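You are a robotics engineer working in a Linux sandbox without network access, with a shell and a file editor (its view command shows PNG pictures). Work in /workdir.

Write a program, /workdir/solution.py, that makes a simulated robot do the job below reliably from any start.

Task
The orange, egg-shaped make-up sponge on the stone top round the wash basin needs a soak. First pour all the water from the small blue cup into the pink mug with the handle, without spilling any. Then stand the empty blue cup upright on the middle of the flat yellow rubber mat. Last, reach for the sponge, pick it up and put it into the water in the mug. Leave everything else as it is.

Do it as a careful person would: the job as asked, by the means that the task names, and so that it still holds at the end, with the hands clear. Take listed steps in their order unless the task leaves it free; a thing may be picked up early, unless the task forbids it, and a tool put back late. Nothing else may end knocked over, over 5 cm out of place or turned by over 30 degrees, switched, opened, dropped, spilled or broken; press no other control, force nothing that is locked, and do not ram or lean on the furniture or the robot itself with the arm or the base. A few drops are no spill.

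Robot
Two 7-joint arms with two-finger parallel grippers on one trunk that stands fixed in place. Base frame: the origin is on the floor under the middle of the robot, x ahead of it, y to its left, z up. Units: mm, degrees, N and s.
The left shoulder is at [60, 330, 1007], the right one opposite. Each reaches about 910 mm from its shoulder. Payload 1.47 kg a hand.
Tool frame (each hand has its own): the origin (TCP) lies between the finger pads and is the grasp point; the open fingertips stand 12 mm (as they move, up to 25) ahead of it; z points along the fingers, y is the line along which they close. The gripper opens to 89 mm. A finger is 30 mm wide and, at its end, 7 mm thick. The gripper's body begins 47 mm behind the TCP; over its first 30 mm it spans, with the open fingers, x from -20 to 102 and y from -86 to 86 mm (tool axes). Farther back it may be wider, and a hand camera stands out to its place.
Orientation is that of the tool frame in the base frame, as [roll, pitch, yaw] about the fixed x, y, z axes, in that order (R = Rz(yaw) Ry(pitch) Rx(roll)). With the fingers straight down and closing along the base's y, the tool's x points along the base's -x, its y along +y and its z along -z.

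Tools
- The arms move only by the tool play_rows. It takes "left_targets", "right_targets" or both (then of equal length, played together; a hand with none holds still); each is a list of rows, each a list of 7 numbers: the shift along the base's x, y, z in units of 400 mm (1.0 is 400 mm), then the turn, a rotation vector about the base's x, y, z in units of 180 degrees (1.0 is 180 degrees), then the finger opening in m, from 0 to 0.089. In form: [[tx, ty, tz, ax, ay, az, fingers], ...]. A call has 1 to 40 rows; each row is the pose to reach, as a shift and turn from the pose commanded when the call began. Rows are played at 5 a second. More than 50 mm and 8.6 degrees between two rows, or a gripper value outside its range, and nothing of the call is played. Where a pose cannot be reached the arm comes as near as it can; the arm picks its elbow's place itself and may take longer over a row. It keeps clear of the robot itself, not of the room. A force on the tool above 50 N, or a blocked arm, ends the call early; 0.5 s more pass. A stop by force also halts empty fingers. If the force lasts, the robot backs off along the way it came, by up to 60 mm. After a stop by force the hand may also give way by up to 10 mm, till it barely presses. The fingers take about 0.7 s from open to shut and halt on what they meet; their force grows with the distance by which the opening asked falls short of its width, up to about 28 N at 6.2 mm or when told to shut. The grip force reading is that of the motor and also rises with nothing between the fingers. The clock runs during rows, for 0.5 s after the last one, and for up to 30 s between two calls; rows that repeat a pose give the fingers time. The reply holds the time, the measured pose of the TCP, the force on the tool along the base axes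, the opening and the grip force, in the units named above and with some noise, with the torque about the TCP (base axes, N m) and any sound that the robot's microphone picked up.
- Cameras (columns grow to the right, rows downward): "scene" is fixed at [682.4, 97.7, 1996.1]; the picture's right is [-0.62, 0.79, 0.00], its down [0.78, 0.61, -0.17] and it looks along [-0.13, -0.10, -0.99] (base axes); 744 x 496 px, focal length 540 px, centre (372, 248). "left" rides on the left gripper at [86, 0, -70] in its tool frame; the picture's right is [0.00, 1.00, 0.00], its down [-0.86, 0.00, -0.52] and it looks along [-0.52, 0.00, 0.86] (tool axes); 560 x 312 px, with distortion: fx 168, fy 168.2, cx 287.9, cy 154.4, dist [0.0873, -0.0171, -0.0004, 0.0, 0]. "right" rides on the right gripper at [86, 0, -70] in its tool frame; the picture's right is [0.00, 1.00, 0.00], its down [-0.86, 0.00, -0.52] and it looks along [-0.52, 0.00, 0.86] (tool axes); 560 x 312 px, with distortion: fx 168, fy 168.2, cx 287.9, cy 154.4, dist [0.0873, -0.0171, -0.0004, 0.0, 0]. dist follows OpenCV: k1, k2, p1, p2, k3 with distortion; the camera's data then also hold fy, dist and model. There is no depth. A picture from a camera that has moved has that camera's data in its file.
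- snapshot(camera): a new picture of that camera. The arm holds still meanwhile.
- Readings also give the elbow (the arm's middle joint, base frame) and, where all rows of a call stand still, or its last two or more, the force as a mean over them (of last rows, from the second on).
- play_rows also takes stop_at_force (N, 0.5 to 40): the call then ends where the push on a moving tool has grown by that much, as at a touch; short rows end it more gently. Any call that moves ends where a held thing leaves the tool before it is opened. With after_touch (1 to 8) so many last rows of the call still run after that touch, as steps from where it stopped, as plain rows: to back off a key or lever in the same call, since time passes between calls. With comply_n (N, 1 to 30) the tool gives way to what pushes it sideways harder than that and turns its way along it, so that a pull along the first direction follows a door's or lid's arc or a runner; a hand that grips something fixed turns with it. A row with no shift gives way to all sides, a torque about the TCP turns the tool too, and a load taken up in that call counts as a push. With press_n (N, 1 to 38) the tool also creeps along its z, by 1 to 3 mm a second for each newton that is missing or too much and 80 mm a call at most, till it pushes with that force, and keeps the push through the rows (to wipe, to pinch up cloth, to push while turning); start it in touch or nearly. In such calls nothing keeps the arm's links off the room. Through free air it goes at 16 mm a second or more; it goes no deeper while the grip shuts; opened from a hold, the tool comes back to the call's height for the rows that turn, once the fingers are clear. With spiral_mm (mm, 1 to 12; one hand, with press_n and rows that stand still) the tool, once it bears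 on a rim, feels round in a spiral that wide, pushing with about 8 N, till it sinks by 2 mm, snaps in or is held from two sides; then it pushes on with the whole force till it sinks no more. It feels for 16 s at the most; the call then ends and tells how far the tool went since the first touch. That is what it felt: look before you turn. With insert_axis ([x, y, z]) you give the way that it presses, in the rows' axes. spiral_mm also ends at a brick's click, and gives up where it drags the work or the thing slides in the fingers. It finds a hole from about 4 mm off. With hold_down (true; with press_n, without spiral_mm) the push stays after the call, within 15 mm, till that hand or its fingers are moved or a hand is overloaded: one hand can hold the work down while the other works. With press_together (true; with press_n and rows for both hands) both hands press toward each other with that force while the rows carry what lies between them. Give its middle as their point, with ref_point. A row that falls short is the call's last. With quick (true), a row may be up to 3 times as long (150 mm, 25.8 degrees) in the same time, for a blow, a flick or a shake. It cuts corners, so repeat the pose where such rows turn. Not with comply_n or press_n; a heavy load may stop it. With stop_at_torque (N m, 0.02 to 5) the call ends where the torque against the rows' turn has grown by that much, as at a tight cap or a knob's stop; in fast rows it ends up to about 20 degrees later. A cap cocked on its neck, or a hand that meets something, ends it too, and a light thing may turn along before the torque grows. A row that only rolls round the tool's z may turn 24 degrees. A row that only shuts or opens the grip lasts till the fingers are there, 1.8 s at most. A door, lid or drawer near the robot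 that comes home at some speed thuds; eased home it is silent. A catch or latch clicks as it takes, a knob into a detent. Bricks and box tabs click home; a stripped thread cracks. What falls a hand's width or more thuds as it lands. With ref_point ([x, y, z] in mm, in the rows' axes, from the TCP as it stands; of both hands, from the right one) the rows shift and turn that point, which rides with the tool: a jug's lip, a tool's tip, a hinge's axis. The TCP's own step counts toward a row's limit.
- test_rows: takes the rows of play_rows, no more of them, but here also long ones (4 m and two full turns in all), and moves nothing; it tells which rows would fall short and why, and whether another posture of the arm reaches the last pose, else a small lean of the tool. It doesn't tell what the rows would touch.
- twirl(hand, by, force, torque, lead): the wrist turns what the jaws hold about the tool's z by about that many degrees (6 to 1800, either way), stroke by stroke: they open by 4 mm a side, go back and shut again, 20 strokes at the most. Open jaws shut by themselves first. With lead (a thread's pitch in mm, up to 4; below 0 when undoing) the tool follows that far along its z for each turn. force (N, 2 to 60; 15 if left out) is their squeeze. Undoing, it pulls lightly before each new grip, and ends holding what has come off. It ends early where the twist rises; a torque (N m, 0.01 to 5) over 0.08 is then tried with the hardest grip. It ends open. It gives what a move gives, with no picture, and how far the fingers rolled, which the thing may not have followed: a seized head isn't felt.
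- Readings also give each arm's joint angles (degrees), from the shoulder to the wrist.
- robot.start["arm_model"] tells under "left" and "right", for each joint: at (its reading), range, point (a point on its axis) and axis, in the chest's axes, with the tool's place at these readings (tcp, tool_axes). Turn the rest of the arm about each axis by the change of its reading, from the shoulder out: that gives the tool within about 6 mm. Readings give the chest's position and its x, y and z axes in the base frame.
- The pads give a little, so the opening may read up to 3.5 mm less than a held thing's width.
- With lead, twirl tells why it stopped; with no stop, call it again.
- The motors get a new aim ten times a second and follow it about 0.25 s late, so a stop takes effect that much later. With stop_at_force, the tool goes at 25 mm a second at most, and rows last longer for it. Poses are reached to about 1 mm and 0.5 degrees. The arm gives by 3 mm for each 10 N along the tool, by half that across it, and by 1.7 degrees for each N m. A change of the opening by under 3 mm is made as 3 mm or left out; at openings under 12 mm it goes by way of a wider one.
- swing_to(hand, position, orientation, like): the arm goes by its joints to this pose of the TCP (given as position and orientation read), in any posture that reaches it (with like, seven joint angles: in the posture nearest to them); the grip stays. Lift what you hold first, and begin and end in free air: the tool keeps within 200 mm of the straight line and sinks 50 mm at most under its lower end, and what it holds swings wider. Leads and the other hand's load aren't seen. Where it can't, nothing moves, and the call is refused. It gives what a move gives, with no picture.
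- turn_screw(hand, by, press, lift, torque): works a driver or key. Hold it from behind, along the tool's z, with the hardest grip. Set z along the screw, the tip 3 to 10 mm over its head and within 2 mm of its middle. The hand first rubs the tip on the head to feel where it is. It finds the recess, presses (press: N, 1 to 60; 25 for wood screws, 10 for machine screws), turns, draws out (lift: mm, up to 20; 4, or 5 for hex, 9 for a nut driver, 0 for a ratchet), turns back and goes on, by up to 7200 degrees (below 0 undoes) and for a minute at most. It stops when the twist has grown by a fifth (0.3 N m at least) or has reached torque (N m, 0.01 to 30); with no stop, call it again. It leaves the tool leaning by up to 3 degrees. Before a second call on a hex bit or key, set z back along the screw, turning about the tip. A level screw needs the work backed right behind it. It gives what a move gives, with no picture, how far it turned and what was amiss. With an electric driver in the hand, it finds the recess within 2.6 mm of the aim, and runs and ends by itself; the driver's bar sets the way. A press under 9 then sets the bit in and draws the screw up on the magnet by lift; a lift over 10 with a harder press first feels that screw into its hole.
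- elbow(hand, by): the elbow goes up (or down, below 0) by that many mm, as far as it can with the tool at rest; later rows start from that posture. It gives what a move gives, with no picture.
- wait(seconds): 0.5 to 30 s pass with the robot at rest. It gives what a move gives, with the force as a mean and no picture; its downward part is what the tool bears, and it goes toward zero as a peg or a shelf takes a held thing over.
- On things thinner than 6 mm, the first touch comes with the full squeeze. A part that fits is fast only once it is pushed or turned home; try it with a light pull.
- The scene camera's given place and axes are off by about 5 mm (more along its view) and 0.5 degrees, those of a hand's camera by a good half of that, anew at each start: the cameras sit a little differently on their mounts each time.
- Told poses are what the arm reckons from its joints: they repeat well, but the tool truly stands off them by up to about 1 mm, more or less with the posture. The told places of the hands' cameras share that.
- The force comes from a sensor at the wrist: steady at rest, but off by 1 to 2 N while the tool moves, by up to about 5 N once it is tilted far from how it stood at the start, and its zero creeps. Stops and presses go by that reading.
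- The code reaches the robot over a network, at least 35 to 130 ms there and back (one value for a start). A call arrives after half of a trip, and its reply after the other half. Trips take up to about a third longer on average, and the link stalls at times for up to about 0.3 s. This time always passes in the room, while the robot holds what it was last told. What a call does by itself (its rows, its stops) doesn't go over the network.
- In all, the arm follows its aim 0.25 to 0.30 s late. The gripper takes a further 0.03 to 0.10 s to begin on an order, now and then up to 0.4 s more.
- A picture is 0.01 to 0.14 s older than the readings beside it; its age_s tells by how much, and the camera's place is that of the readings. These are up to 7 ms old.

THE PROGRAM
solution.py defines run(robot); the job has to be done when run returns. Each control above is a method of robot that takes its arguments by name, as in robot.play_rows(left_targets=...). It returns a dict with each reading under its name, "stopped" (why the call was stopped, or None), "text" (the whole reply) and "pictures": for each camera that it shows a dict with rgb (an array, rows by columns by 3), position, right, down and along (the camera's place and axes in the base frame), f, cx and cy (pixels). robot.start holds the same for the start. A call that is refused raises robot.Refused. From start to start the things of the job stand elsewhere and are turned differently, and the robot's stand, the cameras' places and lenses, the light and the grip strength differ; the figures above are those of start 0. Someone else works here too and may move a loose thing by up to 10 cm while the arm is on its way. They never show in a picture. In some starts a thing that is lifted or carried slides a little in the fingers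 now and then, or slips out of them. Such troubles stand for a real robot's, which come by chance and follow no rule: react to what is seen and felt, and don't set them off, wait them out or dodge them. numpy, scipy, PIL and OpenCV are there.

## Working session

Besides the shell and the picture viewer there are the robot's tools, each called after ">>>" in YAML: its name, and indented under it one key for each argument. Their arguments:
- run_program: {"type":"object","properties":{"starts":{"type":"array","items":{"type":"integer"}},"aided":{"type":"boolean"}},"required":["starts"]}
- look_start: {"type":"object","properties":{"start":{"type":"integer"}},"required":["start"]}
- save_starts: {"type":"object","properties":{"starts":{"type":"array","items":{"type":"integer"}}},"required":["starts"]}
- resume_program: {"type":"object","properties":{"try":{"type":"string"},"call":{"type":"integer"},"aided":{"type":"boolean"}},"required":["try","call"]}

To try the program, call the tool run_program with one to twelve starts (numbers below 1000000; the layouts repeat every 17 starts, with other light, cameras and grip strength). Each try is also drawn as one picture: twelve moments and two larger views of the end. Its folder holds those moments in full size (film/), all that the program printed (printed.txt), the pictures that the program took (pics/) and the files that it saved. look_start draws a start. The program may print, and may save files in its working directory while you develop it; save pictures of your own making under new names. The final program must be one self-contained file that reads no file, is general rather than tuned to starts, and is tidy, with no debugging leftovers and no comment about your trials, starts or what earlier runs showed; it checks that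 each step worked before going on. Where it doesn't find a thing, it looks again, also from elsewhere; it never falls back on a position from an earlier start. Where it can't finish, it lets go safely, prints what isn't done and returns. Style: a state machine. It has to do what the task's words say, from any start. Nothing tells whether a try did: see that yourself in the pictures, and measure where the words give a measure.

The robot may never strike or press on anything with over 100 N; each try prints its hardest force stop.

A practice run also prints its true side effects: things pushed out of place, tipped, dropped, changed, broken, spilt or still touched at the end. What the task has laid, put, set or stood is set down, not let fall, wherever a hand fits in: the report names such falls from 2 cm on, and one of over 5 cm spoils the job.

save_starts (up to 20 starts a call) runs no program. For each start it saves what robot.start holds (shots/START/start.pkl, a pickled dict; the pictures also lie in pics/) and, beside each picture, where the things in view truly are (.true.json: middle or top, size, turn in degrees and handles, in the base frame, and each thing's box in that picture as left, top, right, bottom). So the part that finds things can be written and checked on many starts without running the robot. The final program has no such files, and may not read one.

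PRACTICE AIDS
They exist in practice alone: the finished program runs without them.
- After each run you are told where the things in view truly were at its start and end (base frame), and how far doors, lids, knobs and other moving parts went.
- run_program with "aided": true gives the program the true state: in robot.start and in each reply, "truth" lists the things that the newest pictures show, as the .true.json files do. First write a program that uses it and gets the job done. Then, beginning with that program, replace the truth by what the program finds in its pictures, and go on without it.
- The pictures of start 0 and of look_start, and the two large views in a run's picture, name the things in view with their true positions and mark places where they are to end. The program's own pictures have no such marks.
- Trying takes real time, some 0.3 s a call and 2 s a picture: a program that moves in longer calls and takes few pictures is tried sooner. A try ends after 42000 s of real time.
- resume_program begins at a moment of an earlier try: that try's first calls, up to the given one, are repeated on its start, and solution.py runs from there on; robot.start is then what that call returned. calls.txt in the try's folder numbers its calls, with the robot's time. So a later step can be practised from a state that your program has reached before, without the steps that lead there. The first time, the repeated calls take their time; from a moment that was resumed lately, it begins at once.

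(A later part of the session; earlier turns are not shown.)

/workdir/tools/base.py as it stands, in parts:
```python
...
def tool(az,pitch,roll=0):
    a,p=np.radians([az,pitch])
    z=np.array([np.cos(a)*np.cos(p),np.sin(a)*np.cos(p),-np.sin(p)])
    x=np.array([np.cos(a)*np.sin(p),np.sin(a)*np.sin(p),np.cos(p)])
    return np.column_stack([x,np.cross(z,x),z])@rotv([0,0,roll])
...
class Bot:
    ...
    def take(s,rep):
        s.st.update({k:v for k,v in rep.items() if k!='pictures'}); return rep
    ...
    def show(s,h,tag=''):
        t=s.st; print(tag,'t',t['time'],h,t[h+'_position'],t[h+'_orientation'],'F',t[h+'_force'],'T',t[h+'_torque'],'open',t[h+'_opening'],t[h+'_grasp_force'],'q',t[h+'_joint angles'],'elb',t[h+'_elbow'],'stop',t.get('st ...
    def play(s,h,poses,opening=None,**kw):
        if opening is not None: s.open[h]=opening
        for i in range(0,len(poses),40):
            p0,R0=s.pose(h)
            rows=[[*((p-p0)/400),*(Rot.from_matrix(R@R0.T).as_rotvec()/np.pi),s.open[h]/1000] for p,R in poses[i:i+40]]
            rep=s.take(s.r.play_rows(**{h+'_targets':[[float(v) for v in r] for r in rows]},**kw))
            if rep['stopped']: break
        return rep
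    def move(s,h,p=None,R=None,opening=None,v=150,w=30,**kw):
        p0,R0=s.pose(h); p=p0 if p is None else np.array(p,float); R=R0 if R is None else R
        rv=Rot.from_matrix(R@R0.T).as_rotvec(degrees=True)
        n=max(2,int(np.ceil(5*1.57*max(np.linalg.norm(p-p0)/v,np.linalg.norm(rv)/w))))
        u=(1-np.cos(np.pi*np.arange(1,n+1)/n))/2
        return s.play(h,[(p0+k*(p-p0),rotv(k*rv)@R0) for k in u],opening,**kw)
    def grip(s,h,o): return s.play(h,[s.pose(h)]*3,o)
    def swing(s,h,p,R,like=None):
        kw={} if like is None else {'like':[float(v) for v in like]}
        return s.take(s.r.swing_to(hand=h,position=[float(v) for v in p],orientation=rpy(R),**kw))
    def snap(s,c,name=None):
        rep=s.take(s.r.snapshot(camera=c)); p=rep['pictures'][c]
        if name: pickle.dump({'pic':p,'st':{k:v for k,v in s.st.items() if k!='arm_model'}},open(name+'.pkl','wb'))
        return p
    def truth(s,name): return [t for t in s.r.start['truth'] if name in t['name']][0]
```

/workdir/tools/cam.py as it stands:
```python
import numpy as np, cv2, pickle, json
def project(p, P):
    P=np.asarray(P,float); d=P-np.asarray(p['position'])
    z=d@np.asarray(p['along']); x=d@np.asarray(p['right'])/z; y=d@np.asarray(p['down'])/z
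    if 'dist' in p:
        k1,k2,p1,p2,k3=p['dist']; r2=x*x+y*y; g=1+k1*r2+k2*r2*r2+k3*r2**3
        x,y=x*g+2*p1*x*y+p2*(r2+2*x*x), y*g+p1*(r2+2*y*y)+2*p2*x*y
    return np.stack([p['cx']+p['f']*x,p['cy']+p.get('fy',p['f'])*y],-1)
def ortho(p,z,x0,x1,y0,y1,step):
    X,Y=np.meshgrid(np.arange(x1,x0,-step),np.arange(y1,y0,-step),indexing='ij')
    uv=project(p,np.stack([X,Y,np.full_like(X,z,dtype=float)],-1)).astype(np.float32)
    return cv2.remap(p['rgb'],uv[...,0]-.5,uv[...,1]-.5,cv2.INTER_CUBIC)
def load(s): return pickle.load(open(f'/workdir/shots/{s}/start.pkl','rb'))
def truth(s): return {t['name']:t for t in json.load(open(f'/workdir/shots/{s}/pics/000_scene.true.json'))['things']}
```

```bash
cd /workdir; ls -R runs/002_start0 | head -70; cat runs/002_start0/calls.txt; head -c 2500 runs/002_start0/printed.txt
```

```text
runs/002_start0:
calls.txt
film
film.png
g0_0.pkl
g0_30.pkl
g0_55.pkl
g0_89.pkl
g170.pkl
g90.pkl
h_0.pkl
h_30.pkl
h_55.pkl
h_89.pkl
pics
printed.txt
solution.py

runs/002_start0/film:
00_0s.png
01_6s.png
02_10s.png
03_10s.png
04_12s.png
05_14s.png
06_15s.png
07_21s.png
08_21s.png
09_21s.png
10_26s.png
11_26s.png

runs/002_start0/pics:
000_left.json
000_left.png
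000_right.json
000_right.png
000_scene.json
000_scene.png
005_scene.json
005_scene.png
006_left.json
006_left.png
008_scene.json
008_scene.png
009_left.json
009_left.png
011_scene.json
011_scene.png
012_left.json
012_left.png
014_scene.json
014_scene.png
015_left.json
015_left.png
018_scene.json
018_scene.png
020_scene.json
020_scene.png
1 6.2 s swing_to
2 9.2 s play_rows
3 10.4 s play_rows
4 10.4 s snapshot
5 10.5 s snapshot
6 12.1 s play_rows
7 12.1 s snapshot
8 12.2 s snapshot
9 13.6 s play_rows
10 13.6 s snapshot
11 13.7 s snapshot
12 15.2 s play_rows
13 15.3 s snapshot
14 15.4 s snapshot
15 20.7 s play_rows
16 20.8 s snapshot
17 25.6 s play_rows
18 25.6 s snapshot
dict_keys(['stopped', 'text', 'time', 'left_position', 'left_orientation', 'left_force', 'left_torque', 'left_opening', 'left_grasp_force', 'left_joint angles', 'left_elbow', 'right_position', 'right_orientation', 'right_force', 'right_torque', 'right_opening', 'right_grasp_force', 'right_joint angles', 'right_elbow', 'chest position', 'chest axes', 'truth', 'pictures', 'arm_model'])
<class 'list'> [{'name': 'dosing cup', 'centre': [566.0, -34.0, 834.0], 'size': [60.0, 57.0, 60.0], 'yaw': -104.0, 'tilt': 0, 'foot_top_z': [804.0, 864.0]}, {'name': 'pink tooth mug', 'centre': [579.0, 220.0, 862.0], 'size': [117.0, 78.0, 115.0], 'yaw': 135.0, 'tilt': 0, 'foot_top_z': [804.0, 919.0], 'handles': [[542.0, 256.0, 870.0]]}, {'name': 'silicone soap mat', 'centre': [637.0, -341.0, 806.0], 'size': [190.0, 150.0, 4.0], 'yaw': 90.0, 'tilt': 0, 'foot_top_z': [804.0, 808.0]}, {'name': 'make-up sponge', 'centre': [697.0, 348.0, 821.0], 'corners': [[717.0, 343.0, 821.0], [697.0, 372.0, 821.0], [676.0, 356.0, 827.0], [696.0, 325.0, 819.0]], 'top_z': 838.0}]
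 t 6.2 left [450.0, 199.8, 1300.4] [-179.8, -59.9, -20.2] F [1.8, 0.2, -0.8] T [-0.05, 0.04, -0.11] open 88.8 0.1 q [-57.4, -32.9, 30.6, 97.0, -121.4, -66.8, 134.5] elb [17.1, 214.0, 1277.9] stop None
time: 6.2
left_position: [450.0, 199.8, 1300.4]
left_orientation: [-179.8, -59.9, -20.2]
left_force: [1.8, 0.2, -0.8]
left_torque: [-0.05, 0.04, -0.11]
left_opening: 88.8
left_grasp_force: 0.1
left_joint angles: [-57.4, -32.9, 30.6, 97.0, -121.4, -66.8, 134.5]
left_elbow: [17.1, 214.0, 1277.9]
right_position: [308.3, -86.0, 1282.9]
right_orientation: [-180.0, 0.0, -180.0]
right_force: [0.3, 0.1, -0.1]
right_torque: [-0.03, 0.04, -0.01]
right_opening: 88.8
right_grasp_force: 0.2
right_joint angles: [38.8, -9.7, 4.5, 72.6, 0.9, 117.1, -136.4]
right_elbow: [58.8, -325.1, 1304.9]
chest position: [-0.0, -0.1, 1007.0]
chest axes: [[1.0, 0.0, 0.0], [0.0, 1.0, 0.0], [0.0, 0.0, 1.0]] dict_keys(['stopped', 'text', 'time', 'left_position', 'left_orientation', 'left_force', 'left_torque', 'left_opening', 'left_grasp_force', 'left_joint angles', 'left_elbow', 'right_position', 'right_orientation', 'right_force', 'right_torque', 'right_opening', 'right_grasp_force', 'right_joint angles', 'right_elbow', 'chest position', 'chest axes', 'truth', 'pictures'])
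 t 9.2 left [578.2, 117.4, 1464.4] [176.6, -82.6, -17.9] F [2.5, -0.1, -2.0] T [-0.11, -0.21, -0.13] open 88.8 0.1 q [-134.0, -27.9, 87.2, 28.5, -101.6, -63.3, 162.9] elb [191.1, 269.1,
```

View /workdir/runs/002_start0/film.png

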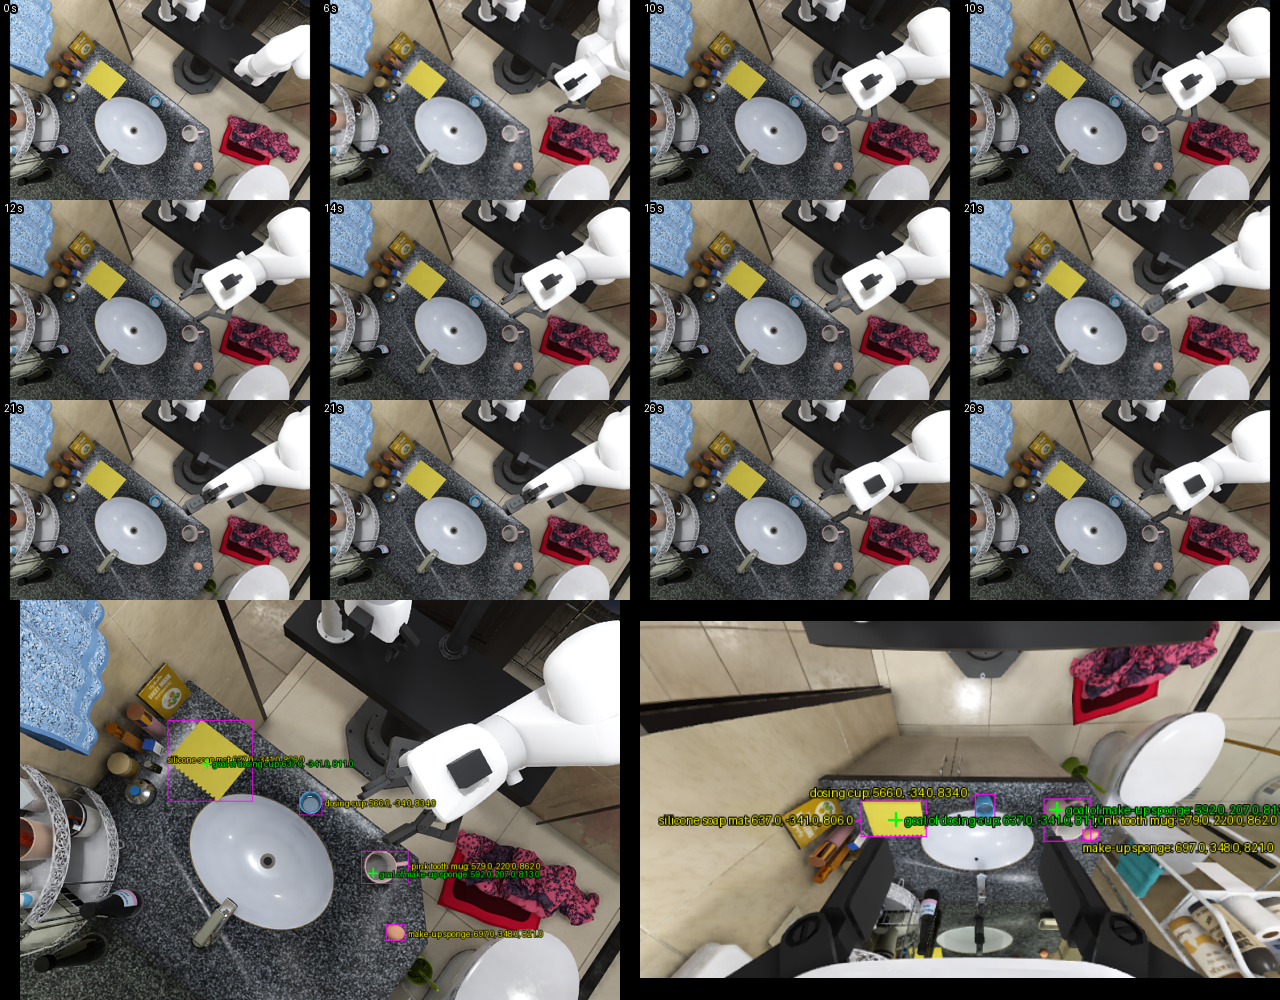

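```bash
cd /workdir; python3 - <<'E'
import sys; sys.path.insert(0,'tools')
from cam import *; from kin import *
from PIL import Image
ims=[]
for name,ax in (('g0_89',1),('g0_55',1),('g0_30',1),('g90',0)):
    d=pickle.load(open(f'runs/002_start0/{name}.pkl','rb')); p=d['pic']; st=d['st']
    T=np.array(st['left_position']); R=Rot.from_euler('xyz',st['left_orientation'],degrees=True).as_matrix()
    k=3
    Z,Y=np.meshgrid(np.arange(-170,40,1/k),np.arange(-115,115,1/k),indexing='ij')
    P=T+Z[...,None]*R[:,2]+Y[...,None]*R[:,ax]
    uv=project(p,P).astype(np.float32)
    im=cv2.remap(p['rgb'],uv[...,0]-.5,uv[...,1]-.5,cv2.INTER_CUBIC)
    im=(255*(im/255.)**.6).astype(np.uint8)
    for z in range(-160,40,20):
        cv2.line(im,(0,(z+170)*k),(700,(z+170)*k),(0,255,0),1); cv2.putText(im,str(z),(0,(z+170)*k-2),0,.45,(255,0,0),1)
    for y in range(-100,115,20):
        cv2.line(im,((y+115)*k,0),((y+115)*k,700),(0,255,0),1); cv2.putText(im,str(y),((y+115)*k+2,12),0,.45,(255,0,0),1)
    ims.append(im)
Image.fromarray(np.vstack([np.hstack(ims[:2]),np.hstack(ims[2:])])).save('view/g.png')
E
```

```text
(no output)
```

View /workdir/view/g.png

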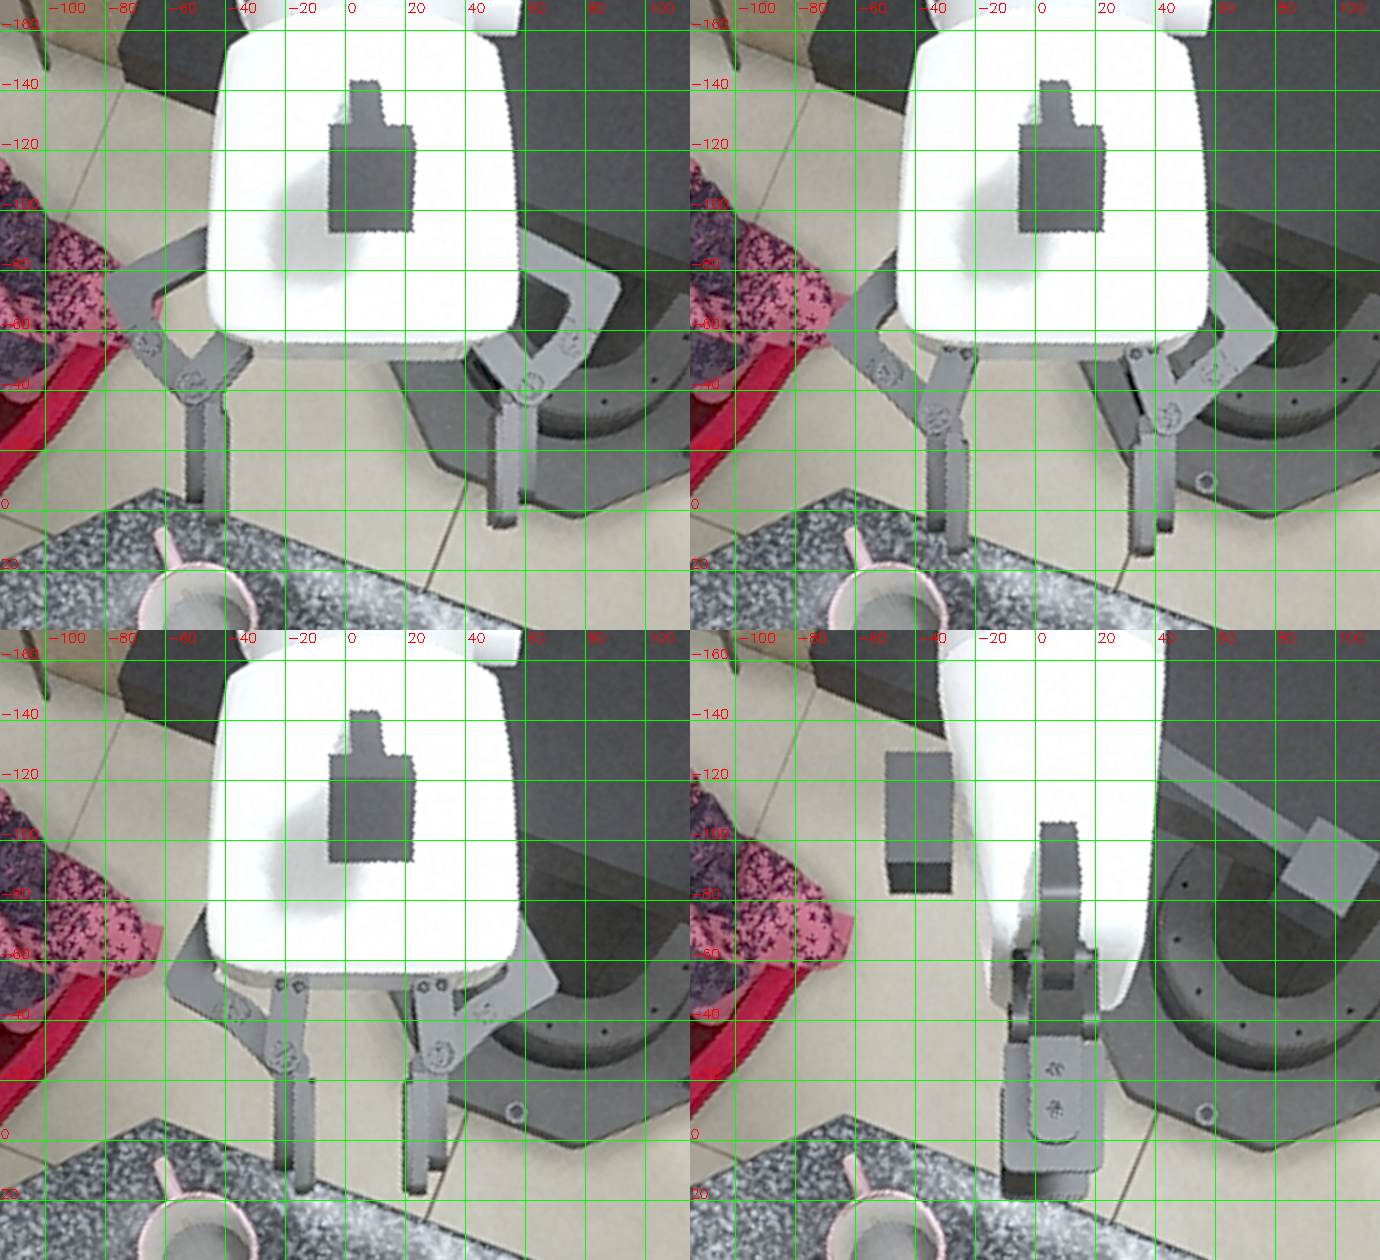

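```bash
cd /workdir; cat >> tools/base.py <<'E'
def axis_rot(a,t):
    K=np.array([[0,-a[2],a[1]],[a[2],0,-a[0]],[-a[1],a[0],0]])
    return np.eye(3)+np.sin(t)*K+(1-np.cos(t))*K@K
class Chain:
    def __init__(s,start,hand):
        m=start['arm_model'][hand]
        C=np.array(start['chest axes']).T; c=np.array(start['chest position'])
        s.at=np.radians(m['at']); s.rng=np.radians(m['range'])
        s.pt=np.array(m['point'])@C.T+c
        s.ax=np.array(m['axis'])@C.T; s.ax/=np.linalg.norm(s.ax,axis=1)[:,None]
        s.tcp=C@np.array(m['tcp'])+c; s.R=C@np.array(m['tool_axes']).T
    def fk(s,q):
        R=np.eye(3); t=np.zeros(3); P=[];A=[]
        for i in range(7):
            P.append(R@s.pt[i]+t); A.append(R@s.ax[i])
            Q=axis_rot(s.ax[i],q[i]-s.at[i]); t=t+R@(s.pt[i]-Q@s.pt[i]); R=R@Q
        return R@s.tcp+t,R@s.R,np.array(P),np.array(A)
    def ik(s,p,R,q=None,it=80):
        if q is None:
            d=np.array(p)-s.pt[0]; q=np.array([np.arctan2(d[1],d[0])*s.ax[0][2],.3,0,1.8,0,0,0])
        q=q.copy()
        for k in range(it):
            x,Q,P,A=s.fk(q)
            e=np.r_[(p-x)/300,Rot.from_matrix(R@Q.T).as_rotvec()]
            if np.linalg.norm(e)<1e-4: break
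            J=np.vstack([np.cross(A,x-P).T/300,A.T]); W=np.array([1,1,.05,1,1,1,1])
            d=W*(J.T@np.linalg.solve((J*W)@J.T+1e-3*np.eye(6),e))
            d*=min(1,.3/np.abs(d).max())
            q=np.clip(q+d,s.rng[:,0],s.rng[:,1])
        return q,np.linalg.norm(e)
def goto(b,h,p,R):
    q,e=Chain(b.r.start,h).ik(np.array(p,float),R); print('ik',np.degrees(q),e)
    b.swing(h,p,R,like=np.degrees(q)); b.show(h,'swung')
E
cat > exp.py <<'E'
def run(robot):
    b=Bot(robot); h='right'
    cup=np.array(b.truth('cup')['centre']); m=b.truth('mug'); a=np.radians(m['yaw'])
    mug=np.array(m['centre'])-19.5*np.array([np.cos(a),np.sin(a),0]); mug[2]=919
    mat=np.array(b.truth('mat')['centre']); sp=np.array(b.truth('sponge')['centre'])
    az=lambda p,y=-330:np.degrees(np.arctan2(p[1]-y,p[0]-60))
    P=25
    R=tool(az(cup),P); G=cup+[0,0,1]
    goto(b,h,G-60*R[:,2]+[0,0,130],R); b.snap(h,'cup_far')
    b.move(h,G-70*R[:,2]); b.show(h); b.snap(h,'cup_near'); b.snap('scene','s_near')
    b.move(h,G,v=80); b.show(h); b.snap(h,'cup_in')
    for o in (60,57,54,51):
        b.grip(h,o); b.show(h,f'grip{o}')
    b.take(robot.wait(seconds=1)); b.show(h,'wait')
    b.move(h,G+[0,0,40],v=60); b.take(robot.wait(seconds=1)); b.show(h,'lifted'); b.snap(h,'cup_held')
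    b.move(h,G+[0,0,150],v=100); b.show(h,'up')
    R0=tool(az(mug),P); u_t=R0.T@[0,0,1]
    def pose(t):
        pf=P-10*min(1,t/100)
        c=(np.cos(np.radians(t))-np.sin(np.radians(P))*np.sin(np.radians(pf)))/(np.cos(np.radians(P))*np.cos(np.radians(pf)))
        Rr=tool(az(mug),pf,-np.degrees(np.arccos(np.clip(c,-1,1))))
        u=Rr@u_t; d=u*[1,1,0]; d/=np.linalg.norm(d)
        dn=np.cos(np.radians(t))*d-np.sin(np.radians(t))*np.array([0,0,1])
        lip=29*u+28.5*dn
        hh=np.interp(t,[0,20,45,70,90,110],[80,76,58,38,28,28])
        return mug-8*d+[0,0,hh]-lip,Rr
    p,Rr=pose(5)
    b.move(h,p-100*R0[:,2]*[1,1,0],R0,v=120); b.show(h,'before'); b.snap(h,'mug_far'); b.snap('scene','s_mugfar')
    b.move(h,p,Rr,v=80); b.show(h,'over'); b.snap(h,'mug_over')
    for t0,t1 in ((5,25),(25,40),(40,55),(55,70),(70,85),(85,105)):
        b.play(h,[pose(t) for t in np.arange(t0+1,t1+.1,1.)]); b.snap(h,f'pour{t1}'); b.snap('scene',f's_pour{t1}');b.take(robot.wait(seconds=.5)); b.show(h,f'tilt{t1}')
    b.take(robot.wait(seconds=2))
    b.play(h,[pose(t) for t in np.arange(100,4,-5.)]); b.show(h,'back')
    b.move(h,p-100*R0[:,2]*[1,1,0],R0,v=120); b.take(robot.wait(seconds=1)); b.show(h,'after'); b.snap(h,'cup_empty')
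    R=tool(az(mat),P)
    b.move(h,mat+[-40,0,160],R); b.show(h,'mat'); b.snap(h,'mat_far')
    b.move(h,mat+[0,0,33+15],R); b.snap(h,'mat_near')
    r=b.move(h,mat+[0,0,33-6],R,v=20,stop_at_force=3); b.show(h,'down'); print(r['text'])
    b.grip(h,89); b.move(h,b.pose(h)[0]-100*R[:,2]); b.snap(h,'placed');b.move(h,b.pose(h)[0]+[-50,0,100]); b.show(h)
    h='left'
    R=tool(az(sp,330),80)
    goto(b,h,sp+[0,0,170],R); b.snap(h,'sp_far'); b.snap('scene','s_sp')
    r=b.move(h,sp+[0,0,80],opening=70); b.snap(h,'sp_near'); print(b.st['truth'])
E
cat tools/base.py exp.py > solution.py
```

```text
(no output)
```

>>> run_program:
  starts: [0]
  aided: true

```text
start 0: the program ran to its end; ended at 87 s after 64 calls; force stops 0; side effects: spilled 4 ml or g; spilled 4 ml, and the words allow no drop; something was spilt; picture: runs/003_start0/film.png
truly, at the start (base frame, mm): dosing cup middle [566.0, -34.0, 834.0], turned -104.0 degrees; pink tooth mug middle [579.0, 220.0, 862.0], turned 135.0 degrees; silicone soap mat middle [637.0, -341.0, 806.0], turned 90.0 degrees; make-up sponge middle [697.0, 348.0, 821.0]
truly, at the end (base frame, mm): dosing cup middle [637.0, -342.0, 838.0], turned -135.0 degrees; pink tooth mug middle [579.0, 220.0, 862.0], turned 135.0 degrees; silicone soap mat middle [637.0, -341.0, 806.0], turned 90.0 degrees; make-up sponge middle [697.0, 348.0, 821.0]; face mask sachet middle [572.0, -528.0, 878.0], turned 180.0 degrees; face mask sachet middle [575.0, -537.0, 879.0], turned 180.0 degrees; serum cap middle [665.0, -510.0, 937.0], turned -65.0 degrees; serum bottle middle [665.0, -510.0, 871.0], turned -65.0 degrees; eye drop box middle [710.0, -477.0, 835.0], turned -65.0 degrees; hair oil cap middle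 [732.0, -523.0, 954.0], turned -80.0 degrees; small perfume cap middle [752.0, -442.0, 858.0], turned -70.0 degrees; small perfume bottle middle [752.0, -442.0, 834.0], turned -70.0 degrees; hair oil bottle middle [732.0, -523.0, 884.0], turned -80.0 degrees; soap bar middle [1030.0, 330.0, 820.0], turned -90.0 degrees; soap dish middle [1030.0, 330.0, 821.0], turned -90.0 degrees; face cream jar lid middle [798.0, -502.0, 866.0], turned -60.0 degrees
truly, parts that move: vanity left door turns from 0 (shut) to 100 (open) degrees: 0 at the start, 0 to 0 on the way, 0 at the end; basin tap lever turns from 0 (shut) to 25 (open) degrees: -0 at the start, -0 to -0 on the way, -0 at the end
 0.01] open 88.8 0.0 q [-1.2, 24.5, -0.6, 83.3, 0.5, 62.0, -0.3] elb [228.9, 334.2, 1252.1] stop None
[{'name': 'dosing cup', 'centre': [637.0, -342.0, 838.0], 'size': [60.0, 57.0, 60.0], 'yaw': -135.0, 'tilt': 0, 'foot_top_z': [808.0, 868.0]}, {'name': 'pink tooth mug', 'centre': [579.0, 220.0, 862.0], 'size': [117.0, 78.0, 115.0], 'yaw': 135.0, 'tilt': 0, 'foot_top_z': [804.0, 919.0], 'handles': [[542.0, 256.0, 870.0]]}, {'name': 'silicone soap mat', 'centre': [637.0, -341.0, 806.0], 'size': [190.0, 150.0, 4.0], 'yaw': 90.0, 'tilt': 0, 'foot_top_z': [804.0, 808.0]}, {'name': 'make-up sponge', 'centre': [697.0, 348.0, 821.0], 'corners': [[717.0, 343.0, 821.0], [697.0, 372.0, 821.0], [676.0, 356.0, 827.0], [696.0, 325.0, 819.0]], 'top_z': 838.0}, {'name': 'face mask sachet', 'centre': [572.0, -528.0, 878.0], 'size': [110.0, 150.0, 5.0], 'yaw': 180.0, 'tilt': 79, 'foot_top_z': [804.0, 952.0]}, {'name': 'face mask sachet', 'centre': [575.0, -537.0, 879.0], 'size': [110.0, 150.0, 5.0], 'yaw': 180.0, 'tilt': 82, 'foot_top_z': [804.0, 953.0]}, {'name': 'serum cap', 'centre': [665.0, -510.0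, 937.0], 'size': [44.0, 44.0, 55.0], 'yaw': -65.0, 'tilt': 0, 'foot_top_z': [909.0, 964.0]}, {'name': 'serum bottle', 'centre': [665.0, -510.0, 871.0], 'size': [44.0, 44.0, 135.0], 'yaw': -65.0, 'tilt': 0, 'foot_top_z': [804.0, 939.0]}, {'name': 'eye drop box', 'centre': [710.0, -477.0, 835.0], 'size': [32.0, 29.0, 62.0], 'yaw': -65.0, 'tilt': 0, 'foot_top_z': [804.0, 866.0]}, {'name': 'hair oil cap', 'centre': [732.0, -523.0, 954.0], 'size': [29.0, 29.0, 40.0], 'yaw': -80.0, 'tilt': 0, 'foot_top_z': [934.0, 974.0]}, {'name': 'small perfume cap', 'centre': [752.0, -442.0, 858.0], 'size': [19.0, 19.0, 23.0], 'yaw': -70.0, 'tilt': 0, 'foot_top_z': [846.0, 869.0]}, {'name': 'small perfume bottle', 'centre': [752.0, -442.0, 834.0], 'size': [32.0, 22.0, 60.0], 'yaw': -70.0, 'tilt': 0, 'foot_top_z': [804.0, 864.0]}, {'name': 'hair oil bottle', 'centre': [732.0, -523.0, 884.0], 'size': [36.0, 30.0, 160.0], 'yaw': -80.0, 'tilt': 0, 'foot_top_z': [804.0, 964.0]}, {'name': 'soap bar', 'centre': [1030.0, 330.0, 820.0], 'size': [78.0, 50.0, 24.0], 'yaw': -90.0, 'tilt': 0, 'foot_top_z': [808.0, 832.0]}, {'name': 'soap dish', 'centre': [1030.0, 330.0, 821.0], 'size': [135.0, 95.0, 34.0], 'yaw': -90.0, 'tilt': 0, 'foot_top_z': [804.0, 838.0]}, {'name': 'face cream jar lid', 'centre': [798.0, -502.0, 866.0], 'size': [60.0, 60.0, 20.0], 'yaw': -60.0, 'tilt': 0, 'foot_top_z': [856.0, 876.0]}]
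```

```bash
cd /workdir; grep -E "^(ik|[a-z0-9]* t )" runs/003_start0/printed.txt | cut -c1-260; cat > tools/mont.py <<'E'
import sys,pickle,numpy as np,cv2
from PIL import Image
# usage: mont.py out cols scale [crop=x0,y0,x1,y1] files...
out,cols,sc=sys.argv[1],int(sys.argv[2]),float(sys.argv[3]); fs=sys.argv[4:]; crop=None
if fs[0].startswith('crop='): crop=list(map(int,fs[0][5:].split(','))); fs=fs[1:]
ims=[]
for f in fs:
    im=pickle.load(open(f,'rb'))['pic']['rgb'] if f.endswith('pkl') else np.array(Image.open(f).convert('RGB'))
    if crop: im=im[crop[1]:crop[3],crop[0]:crop[2]]
    im=cv2.resize(im,None,fx=sc,fy=sc,interpolation=cv2.INTER_CUBIC if sc>1 else cv2.INTER_AREA)
    cv2.putText(im,'/'.join(f.split('/')[-1:]).rsplit('.',1)[0],(3,13),0,.45,(255,0,0),1); ims.append(im)
H=max(i.shape[0] for i in ims);W=max(i.shape[1] for i in ims)
M=np.zeros((H*((len(ims)+cols-1)//cols),W*cols,3),np.uint8)
for k,i in enumerate(ims): M[k//cols*H:k//cols*H+i.shape[0],k%cols*W:k%cols*W+i.shape[1]]=i
Image.fromarray(M).save(out)
E
cd runs/003_start0; python3 ../../tools/mont.py ../../view/a.png 3 1 cup_far.pkl cup_near.pkl cup_held.pkl mug_far.pkl mug_over.pkl pour25.pkl pour40.pkl pour55.pkl pour70.pkl pour85.pkl pour105.pkl cup_empty.pkl mat_far.pkl placed.pkl sp_near.pkl
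```

```text
ik [ 30.4   0.7  -0.  153.3   0.1 -38.9  -0. ] 1.4313965153577415e-06
swung t 3.8 right [519.2, -62.1, 989.8] [-179.9, -65.1, 30.4] F [-0.1, -0.4, -0.4] T [0.08, 0.01, 0.01] open 88.8 0.0 q [27.1, 0.8, 2.8, 153.3, -0.9, -39.2, 0.5] elb [109.1, -301.9, 1299.2] stop None
 t 5.8 right [511.6, -65.4, 864.9] [-180.0, -65.0, 30.2] F [0.0, -0.2, -0.2] T [0.05, 0.04, -0.01] open 88.8 0.2 q [29.9, 27.9, 0.7, 151.0, 0.5, -63.9, -0.4] elb [218.8, -238.1, 1240.9] stop None
 t 7.9 right [565.7, -34.1, 835.1] [-180.0, -65.0, 30.2] F [0.0, -0.2, -0.2] T [0.05, 0.03, -0.02] open 88.8 0.1 q [29.7, 38.2, 0.8, 136.7, 0.5, -59.9, -0.6] elb [252.9, -218.9, 1205.1] stop None
grip60 t 9.6 right [565.7, -34.2, 835.1] [-180.0, -65.0, 30.2] F [-0.1, -0.2, -0.3] T [0.05, 0.01, -0.02] open 59.9 0.1 q [29.7, 38.2, 0.8, 136.7, 0.5, -59.9, -0.6] elb [252.9, -218.9, 1205.1] stop None
grip57 t 10.7 right [565.7, -34.2, 835.1] [-180.0, -65.0, 30.2] F [-0.1, -0.2, -0.2] T [0.05, 0.02, -0.02] open 56.8 0.1 q [29.7, 38.2, 0.8, 136.7, 0.5, -59.9, -0.6] elb [252.9, -218.9, 1205.1] stop None
grip54 t 11.9 right [565.7, -34.3, 835.2] [-180.0, -65.0, 30.2] F [-0.2, -0.4, 0.3] T [0.05, 0.0, -0.01] open 56.3 17.4 q [29.7, 38.2, 0.8, 136.7, 0.5, -59.9, -0.6] elb [252.9, -218.9, 1205.1] stop None
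grip51 t 13.1 right [565.7, -34.3, 835.2] [-180.0, -65.0, 30.2] F [-0.5, -0.3, -0.1] T [0.03, 0.01, -0.02] open 56.3 16.9 q [29.7, 38.2, 0.8, 136.7, 0.5, -59.9, -0.6] elb [252.9, -218.9, 1205.1] stop None
wait t 14.6 right [565.7, -34.3, 835.2] [-180.0, -65.0, 30.2] F [-0.3, -0.2, -0.2] T [0.05, 0.01, -0.02] open 56.3 17.2 q [29.7, 38.2, 0.8, 136.7, 0.5, -59.9, -0.6] elb [252.9, -218.9, 1205.1] stop None
lifted t 18.0 right [565.7, -33.9, 874.9] [-180.0, -65.0, 30.2] F [-0.1, -0.2, -1.3] T [0.04, 0.02, -0.03] open 56.3 17.7 q [29.6, 30.3, 1.0, 139.5, 0.6, -54.7, -0.7] elb [227.1, -233.9, 1234.0] stop None
up t 20.4 right [565.9, -33.4, 985.5] [-180.0, -65.0, 30.2] F [0.0, -0.1, -1.5] T [0.06, -0.01, -0.03] open 56.3 17.0 q [29.2, 9.8, 1.5, 142.2, 1.0, -36.9, -0.8] elb [148.1, -279.1, 1286.9] stop None
before t 23.0 right [560.2, 117.6, 971.4] [179.7, -64.9, 45.4] F [-0.1, -0.3, -1.2] T [0.06, 0.03, -0.04] open 56.3 16.9 q [32.5, 24.0, 8.1, 123.6, -6.1, -32.1, -0.1] elb [196.9, -234.0, 1254.0] stop None
over t 25.5 right [623.4, 182.3, 971.5] [168.7, -65.0, 58.0] F [-0.2, -0.4, -1.1] T [0.05, 0.04, -0.02] open 56.3 17.9 q [35.0, 37.6, 6.9, 100.7, -7.5, -23.5, -4.3] elb [237.0, -199.0, 1207.0] stop None
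tilt25 t 31.3 right [630.7, 180.5, 976.7] [131.8, -55.3, 99.0] F [0.0, -0.3, -1.3] T [0.07, 0.04, 0.0] open 56.3 17.5 q [38.9, 38.6, -0.5, 99.2, -14.6, -26.1, -16.5] elb [234.9, -190.2, 1203.0] stop None
tilt40 t 36.0 right [634.6, 182.2, 977.1] [119.7, -42.7, 113.7] F [-0.2, -0.4, -1.3] T [0.08, 0.03, -0.03] open 56.3 17.3 q [42.9, 39.9, -6.7, 97.7, -18.0, -27.6, -25.8] elb [230.9, -178.9, 1198.1] stop None
tilt55 t 40.8 right [635.1, 183.6, 975.6] [112.2, -28.5, 124.6] F [0.1, -0.2, -1.2] T [0.08, 0.05, -0.01] open 56.3 17.4 q [46.3, 41.9, -12.7, 96.6, -21.7, -31.4, -35.7] elb [230.0, -169.1, 1191.0] stop None
tilt70 t 45.5 right [634.3, 187.8, 974.2] [108.1, -13.4, 130.7] F [0.2, -0.3, -0.8] T [0.05, 0.06, 0.02] open 56.3 16.7 q [52.3, 44.3, -20.7, 95.8, -21.0, -34.5, -46.9] elb [221.0, -152.0, 1182.9] stop None
tilt85 t 50.2 right [629.3, 192.7, 975.4] [106.7, 1.7, 135.5] F [0.1, -0.4, -0.9] T [0.07, 0.04, 0.0] open 56.3 16.3 q [57.5, 46.0, -27.7, 95.6, -21.2, -36.4, -57.5] elb [211.0, -137.8, 1177.1] stop None
tilt105 t 56.0 right [621.6, 200.0, 981.9] [106.7, 24.2, 142.3] F [0.2, -0.4, -0.5] T [0.05, 0.07, 0.02] open 56.3 16.8 q [64.5, 48.7, -37.6, 95.2, -22.0, -39.1, -72.7] elb [195.0, -119.9, 1169.0] stop None
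back t 63.1 right [622.8, 182.2, 971.2] [167.8, -64.6, 58.4] F [-0.1, -0.3, -0.7] T [0.07, 0.05, -0.02] open 56.3 16.7 q [36.1, 37.4, 6.2, 100.9, -4.9, -23.2, -6.2] elb [234.0, -196.1, 1208.1] stop None
after t 66.4 right [559.5, 118.0, 971.9] [179.4, -65.3, 46.0] F [0.0, -0.4, -0.7] T [0.06, 0.05, -0.01] open 56.3 16.6 q [31.0, 24.2, 9.8, 123.7, -6.0, -32.7, -1.1] elb [198.9, -236.1, 1252.9] stop None
mat t 72.1 right [597.7, -341.1, 966.5] [-179.3, -64.9, -2.1] F [0.4, -0.5, -0.8] T [0.01, 0.0, 0.03] open 56.3 16.8 q [8.8, 6.3, -10.3, 152.2, -1.0, -43.3, 2.0] elb [144.3, -327.1, 1292.0] stop None
down t 76.2 right [637.1, -341.6, 839.2] [179.8, -65.1, -0.6] F [0.7, -0.5, 0.1] T [0.03, -0.03, 0.02] open 56.3 16.2 q [9.1, 37.6, -11.8, 138.7, -2.9, -60.9, 8.0] elb [277.9, -305.9, 1207.9] stop stopped in row 7 (right hand): the force on the tool changed by
 t 81.3 right [495.9, -339.1, 981.0] [179.8, -65.1, -0.6] F [0.2, -0.2, -0.1] T [0.01, 0.01, -0.02] open 88.8 0.1 q [11.8, -14.6, -11.8, 172.0, 3.5, -42.9, -4.8] elb [38.9, -344.9, 1303.9] stop None
ik [-1.6 24.6  0.  83.2 -0.  62.2 -0. ] 9.612471151238378e-07
swung t 84.8 left [697.3, 348.6, 991.4] [179.9, -10.2, 1.7] F [0.3, 0.0, 0.7] T [0.0, 0.06, 0.01] open 88.8 0.0 q [-1.2, 24.5, -0.6, 83.3, 0.5, 62.0, -0.3] elb [228.9, 334.2, 1252.1] stop None
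```

View /workdir/view/a.png

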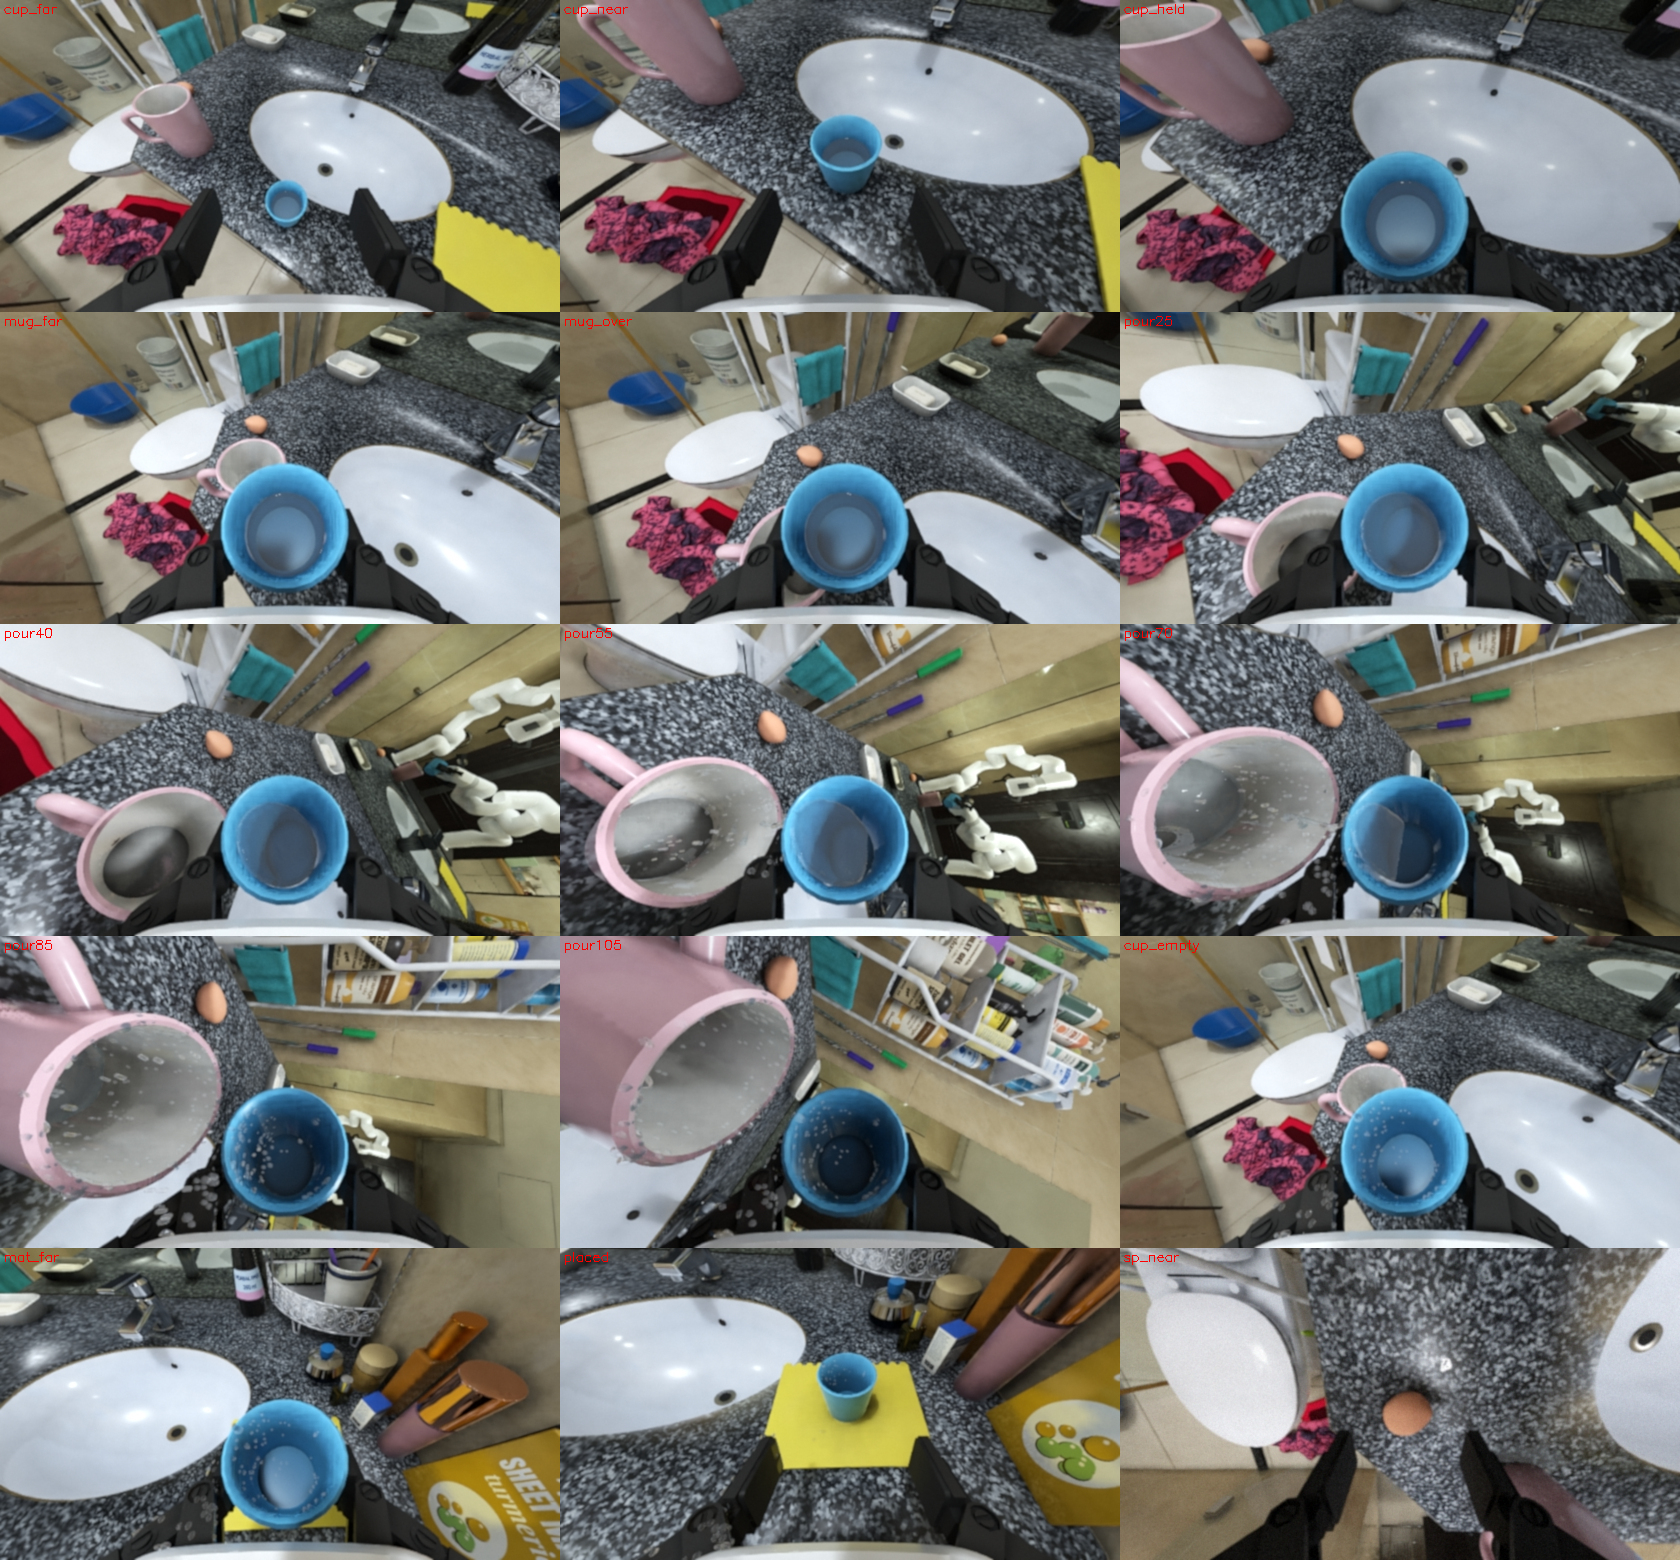

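```bash
cd /workdir/runs/003_start0; python3 ../../tools/mont.py ../../view/a.png 2 2.5 crop=60,110,380,312 cup_held.pkl pour55.pkl pour70.pkl pour85.pkl; python3 ../../tools/mont.py ../../view/b.png 4 2.5 crop=370,250,530,390 s_pour55.pkl s_pour70.pkl s_pour85.pkl s_sp.pkl; python3 -c "
from PIL import Image
a=Image.open('../../view/a.png');b=Image.open('../../view/b.png');c=Image.new('RGB',(1600,a.height+b.height));c.paste(a,(0,0));c.paste(b,(0,a.height));c.save('../../view/a.png')"
```

```text
(no output)
```

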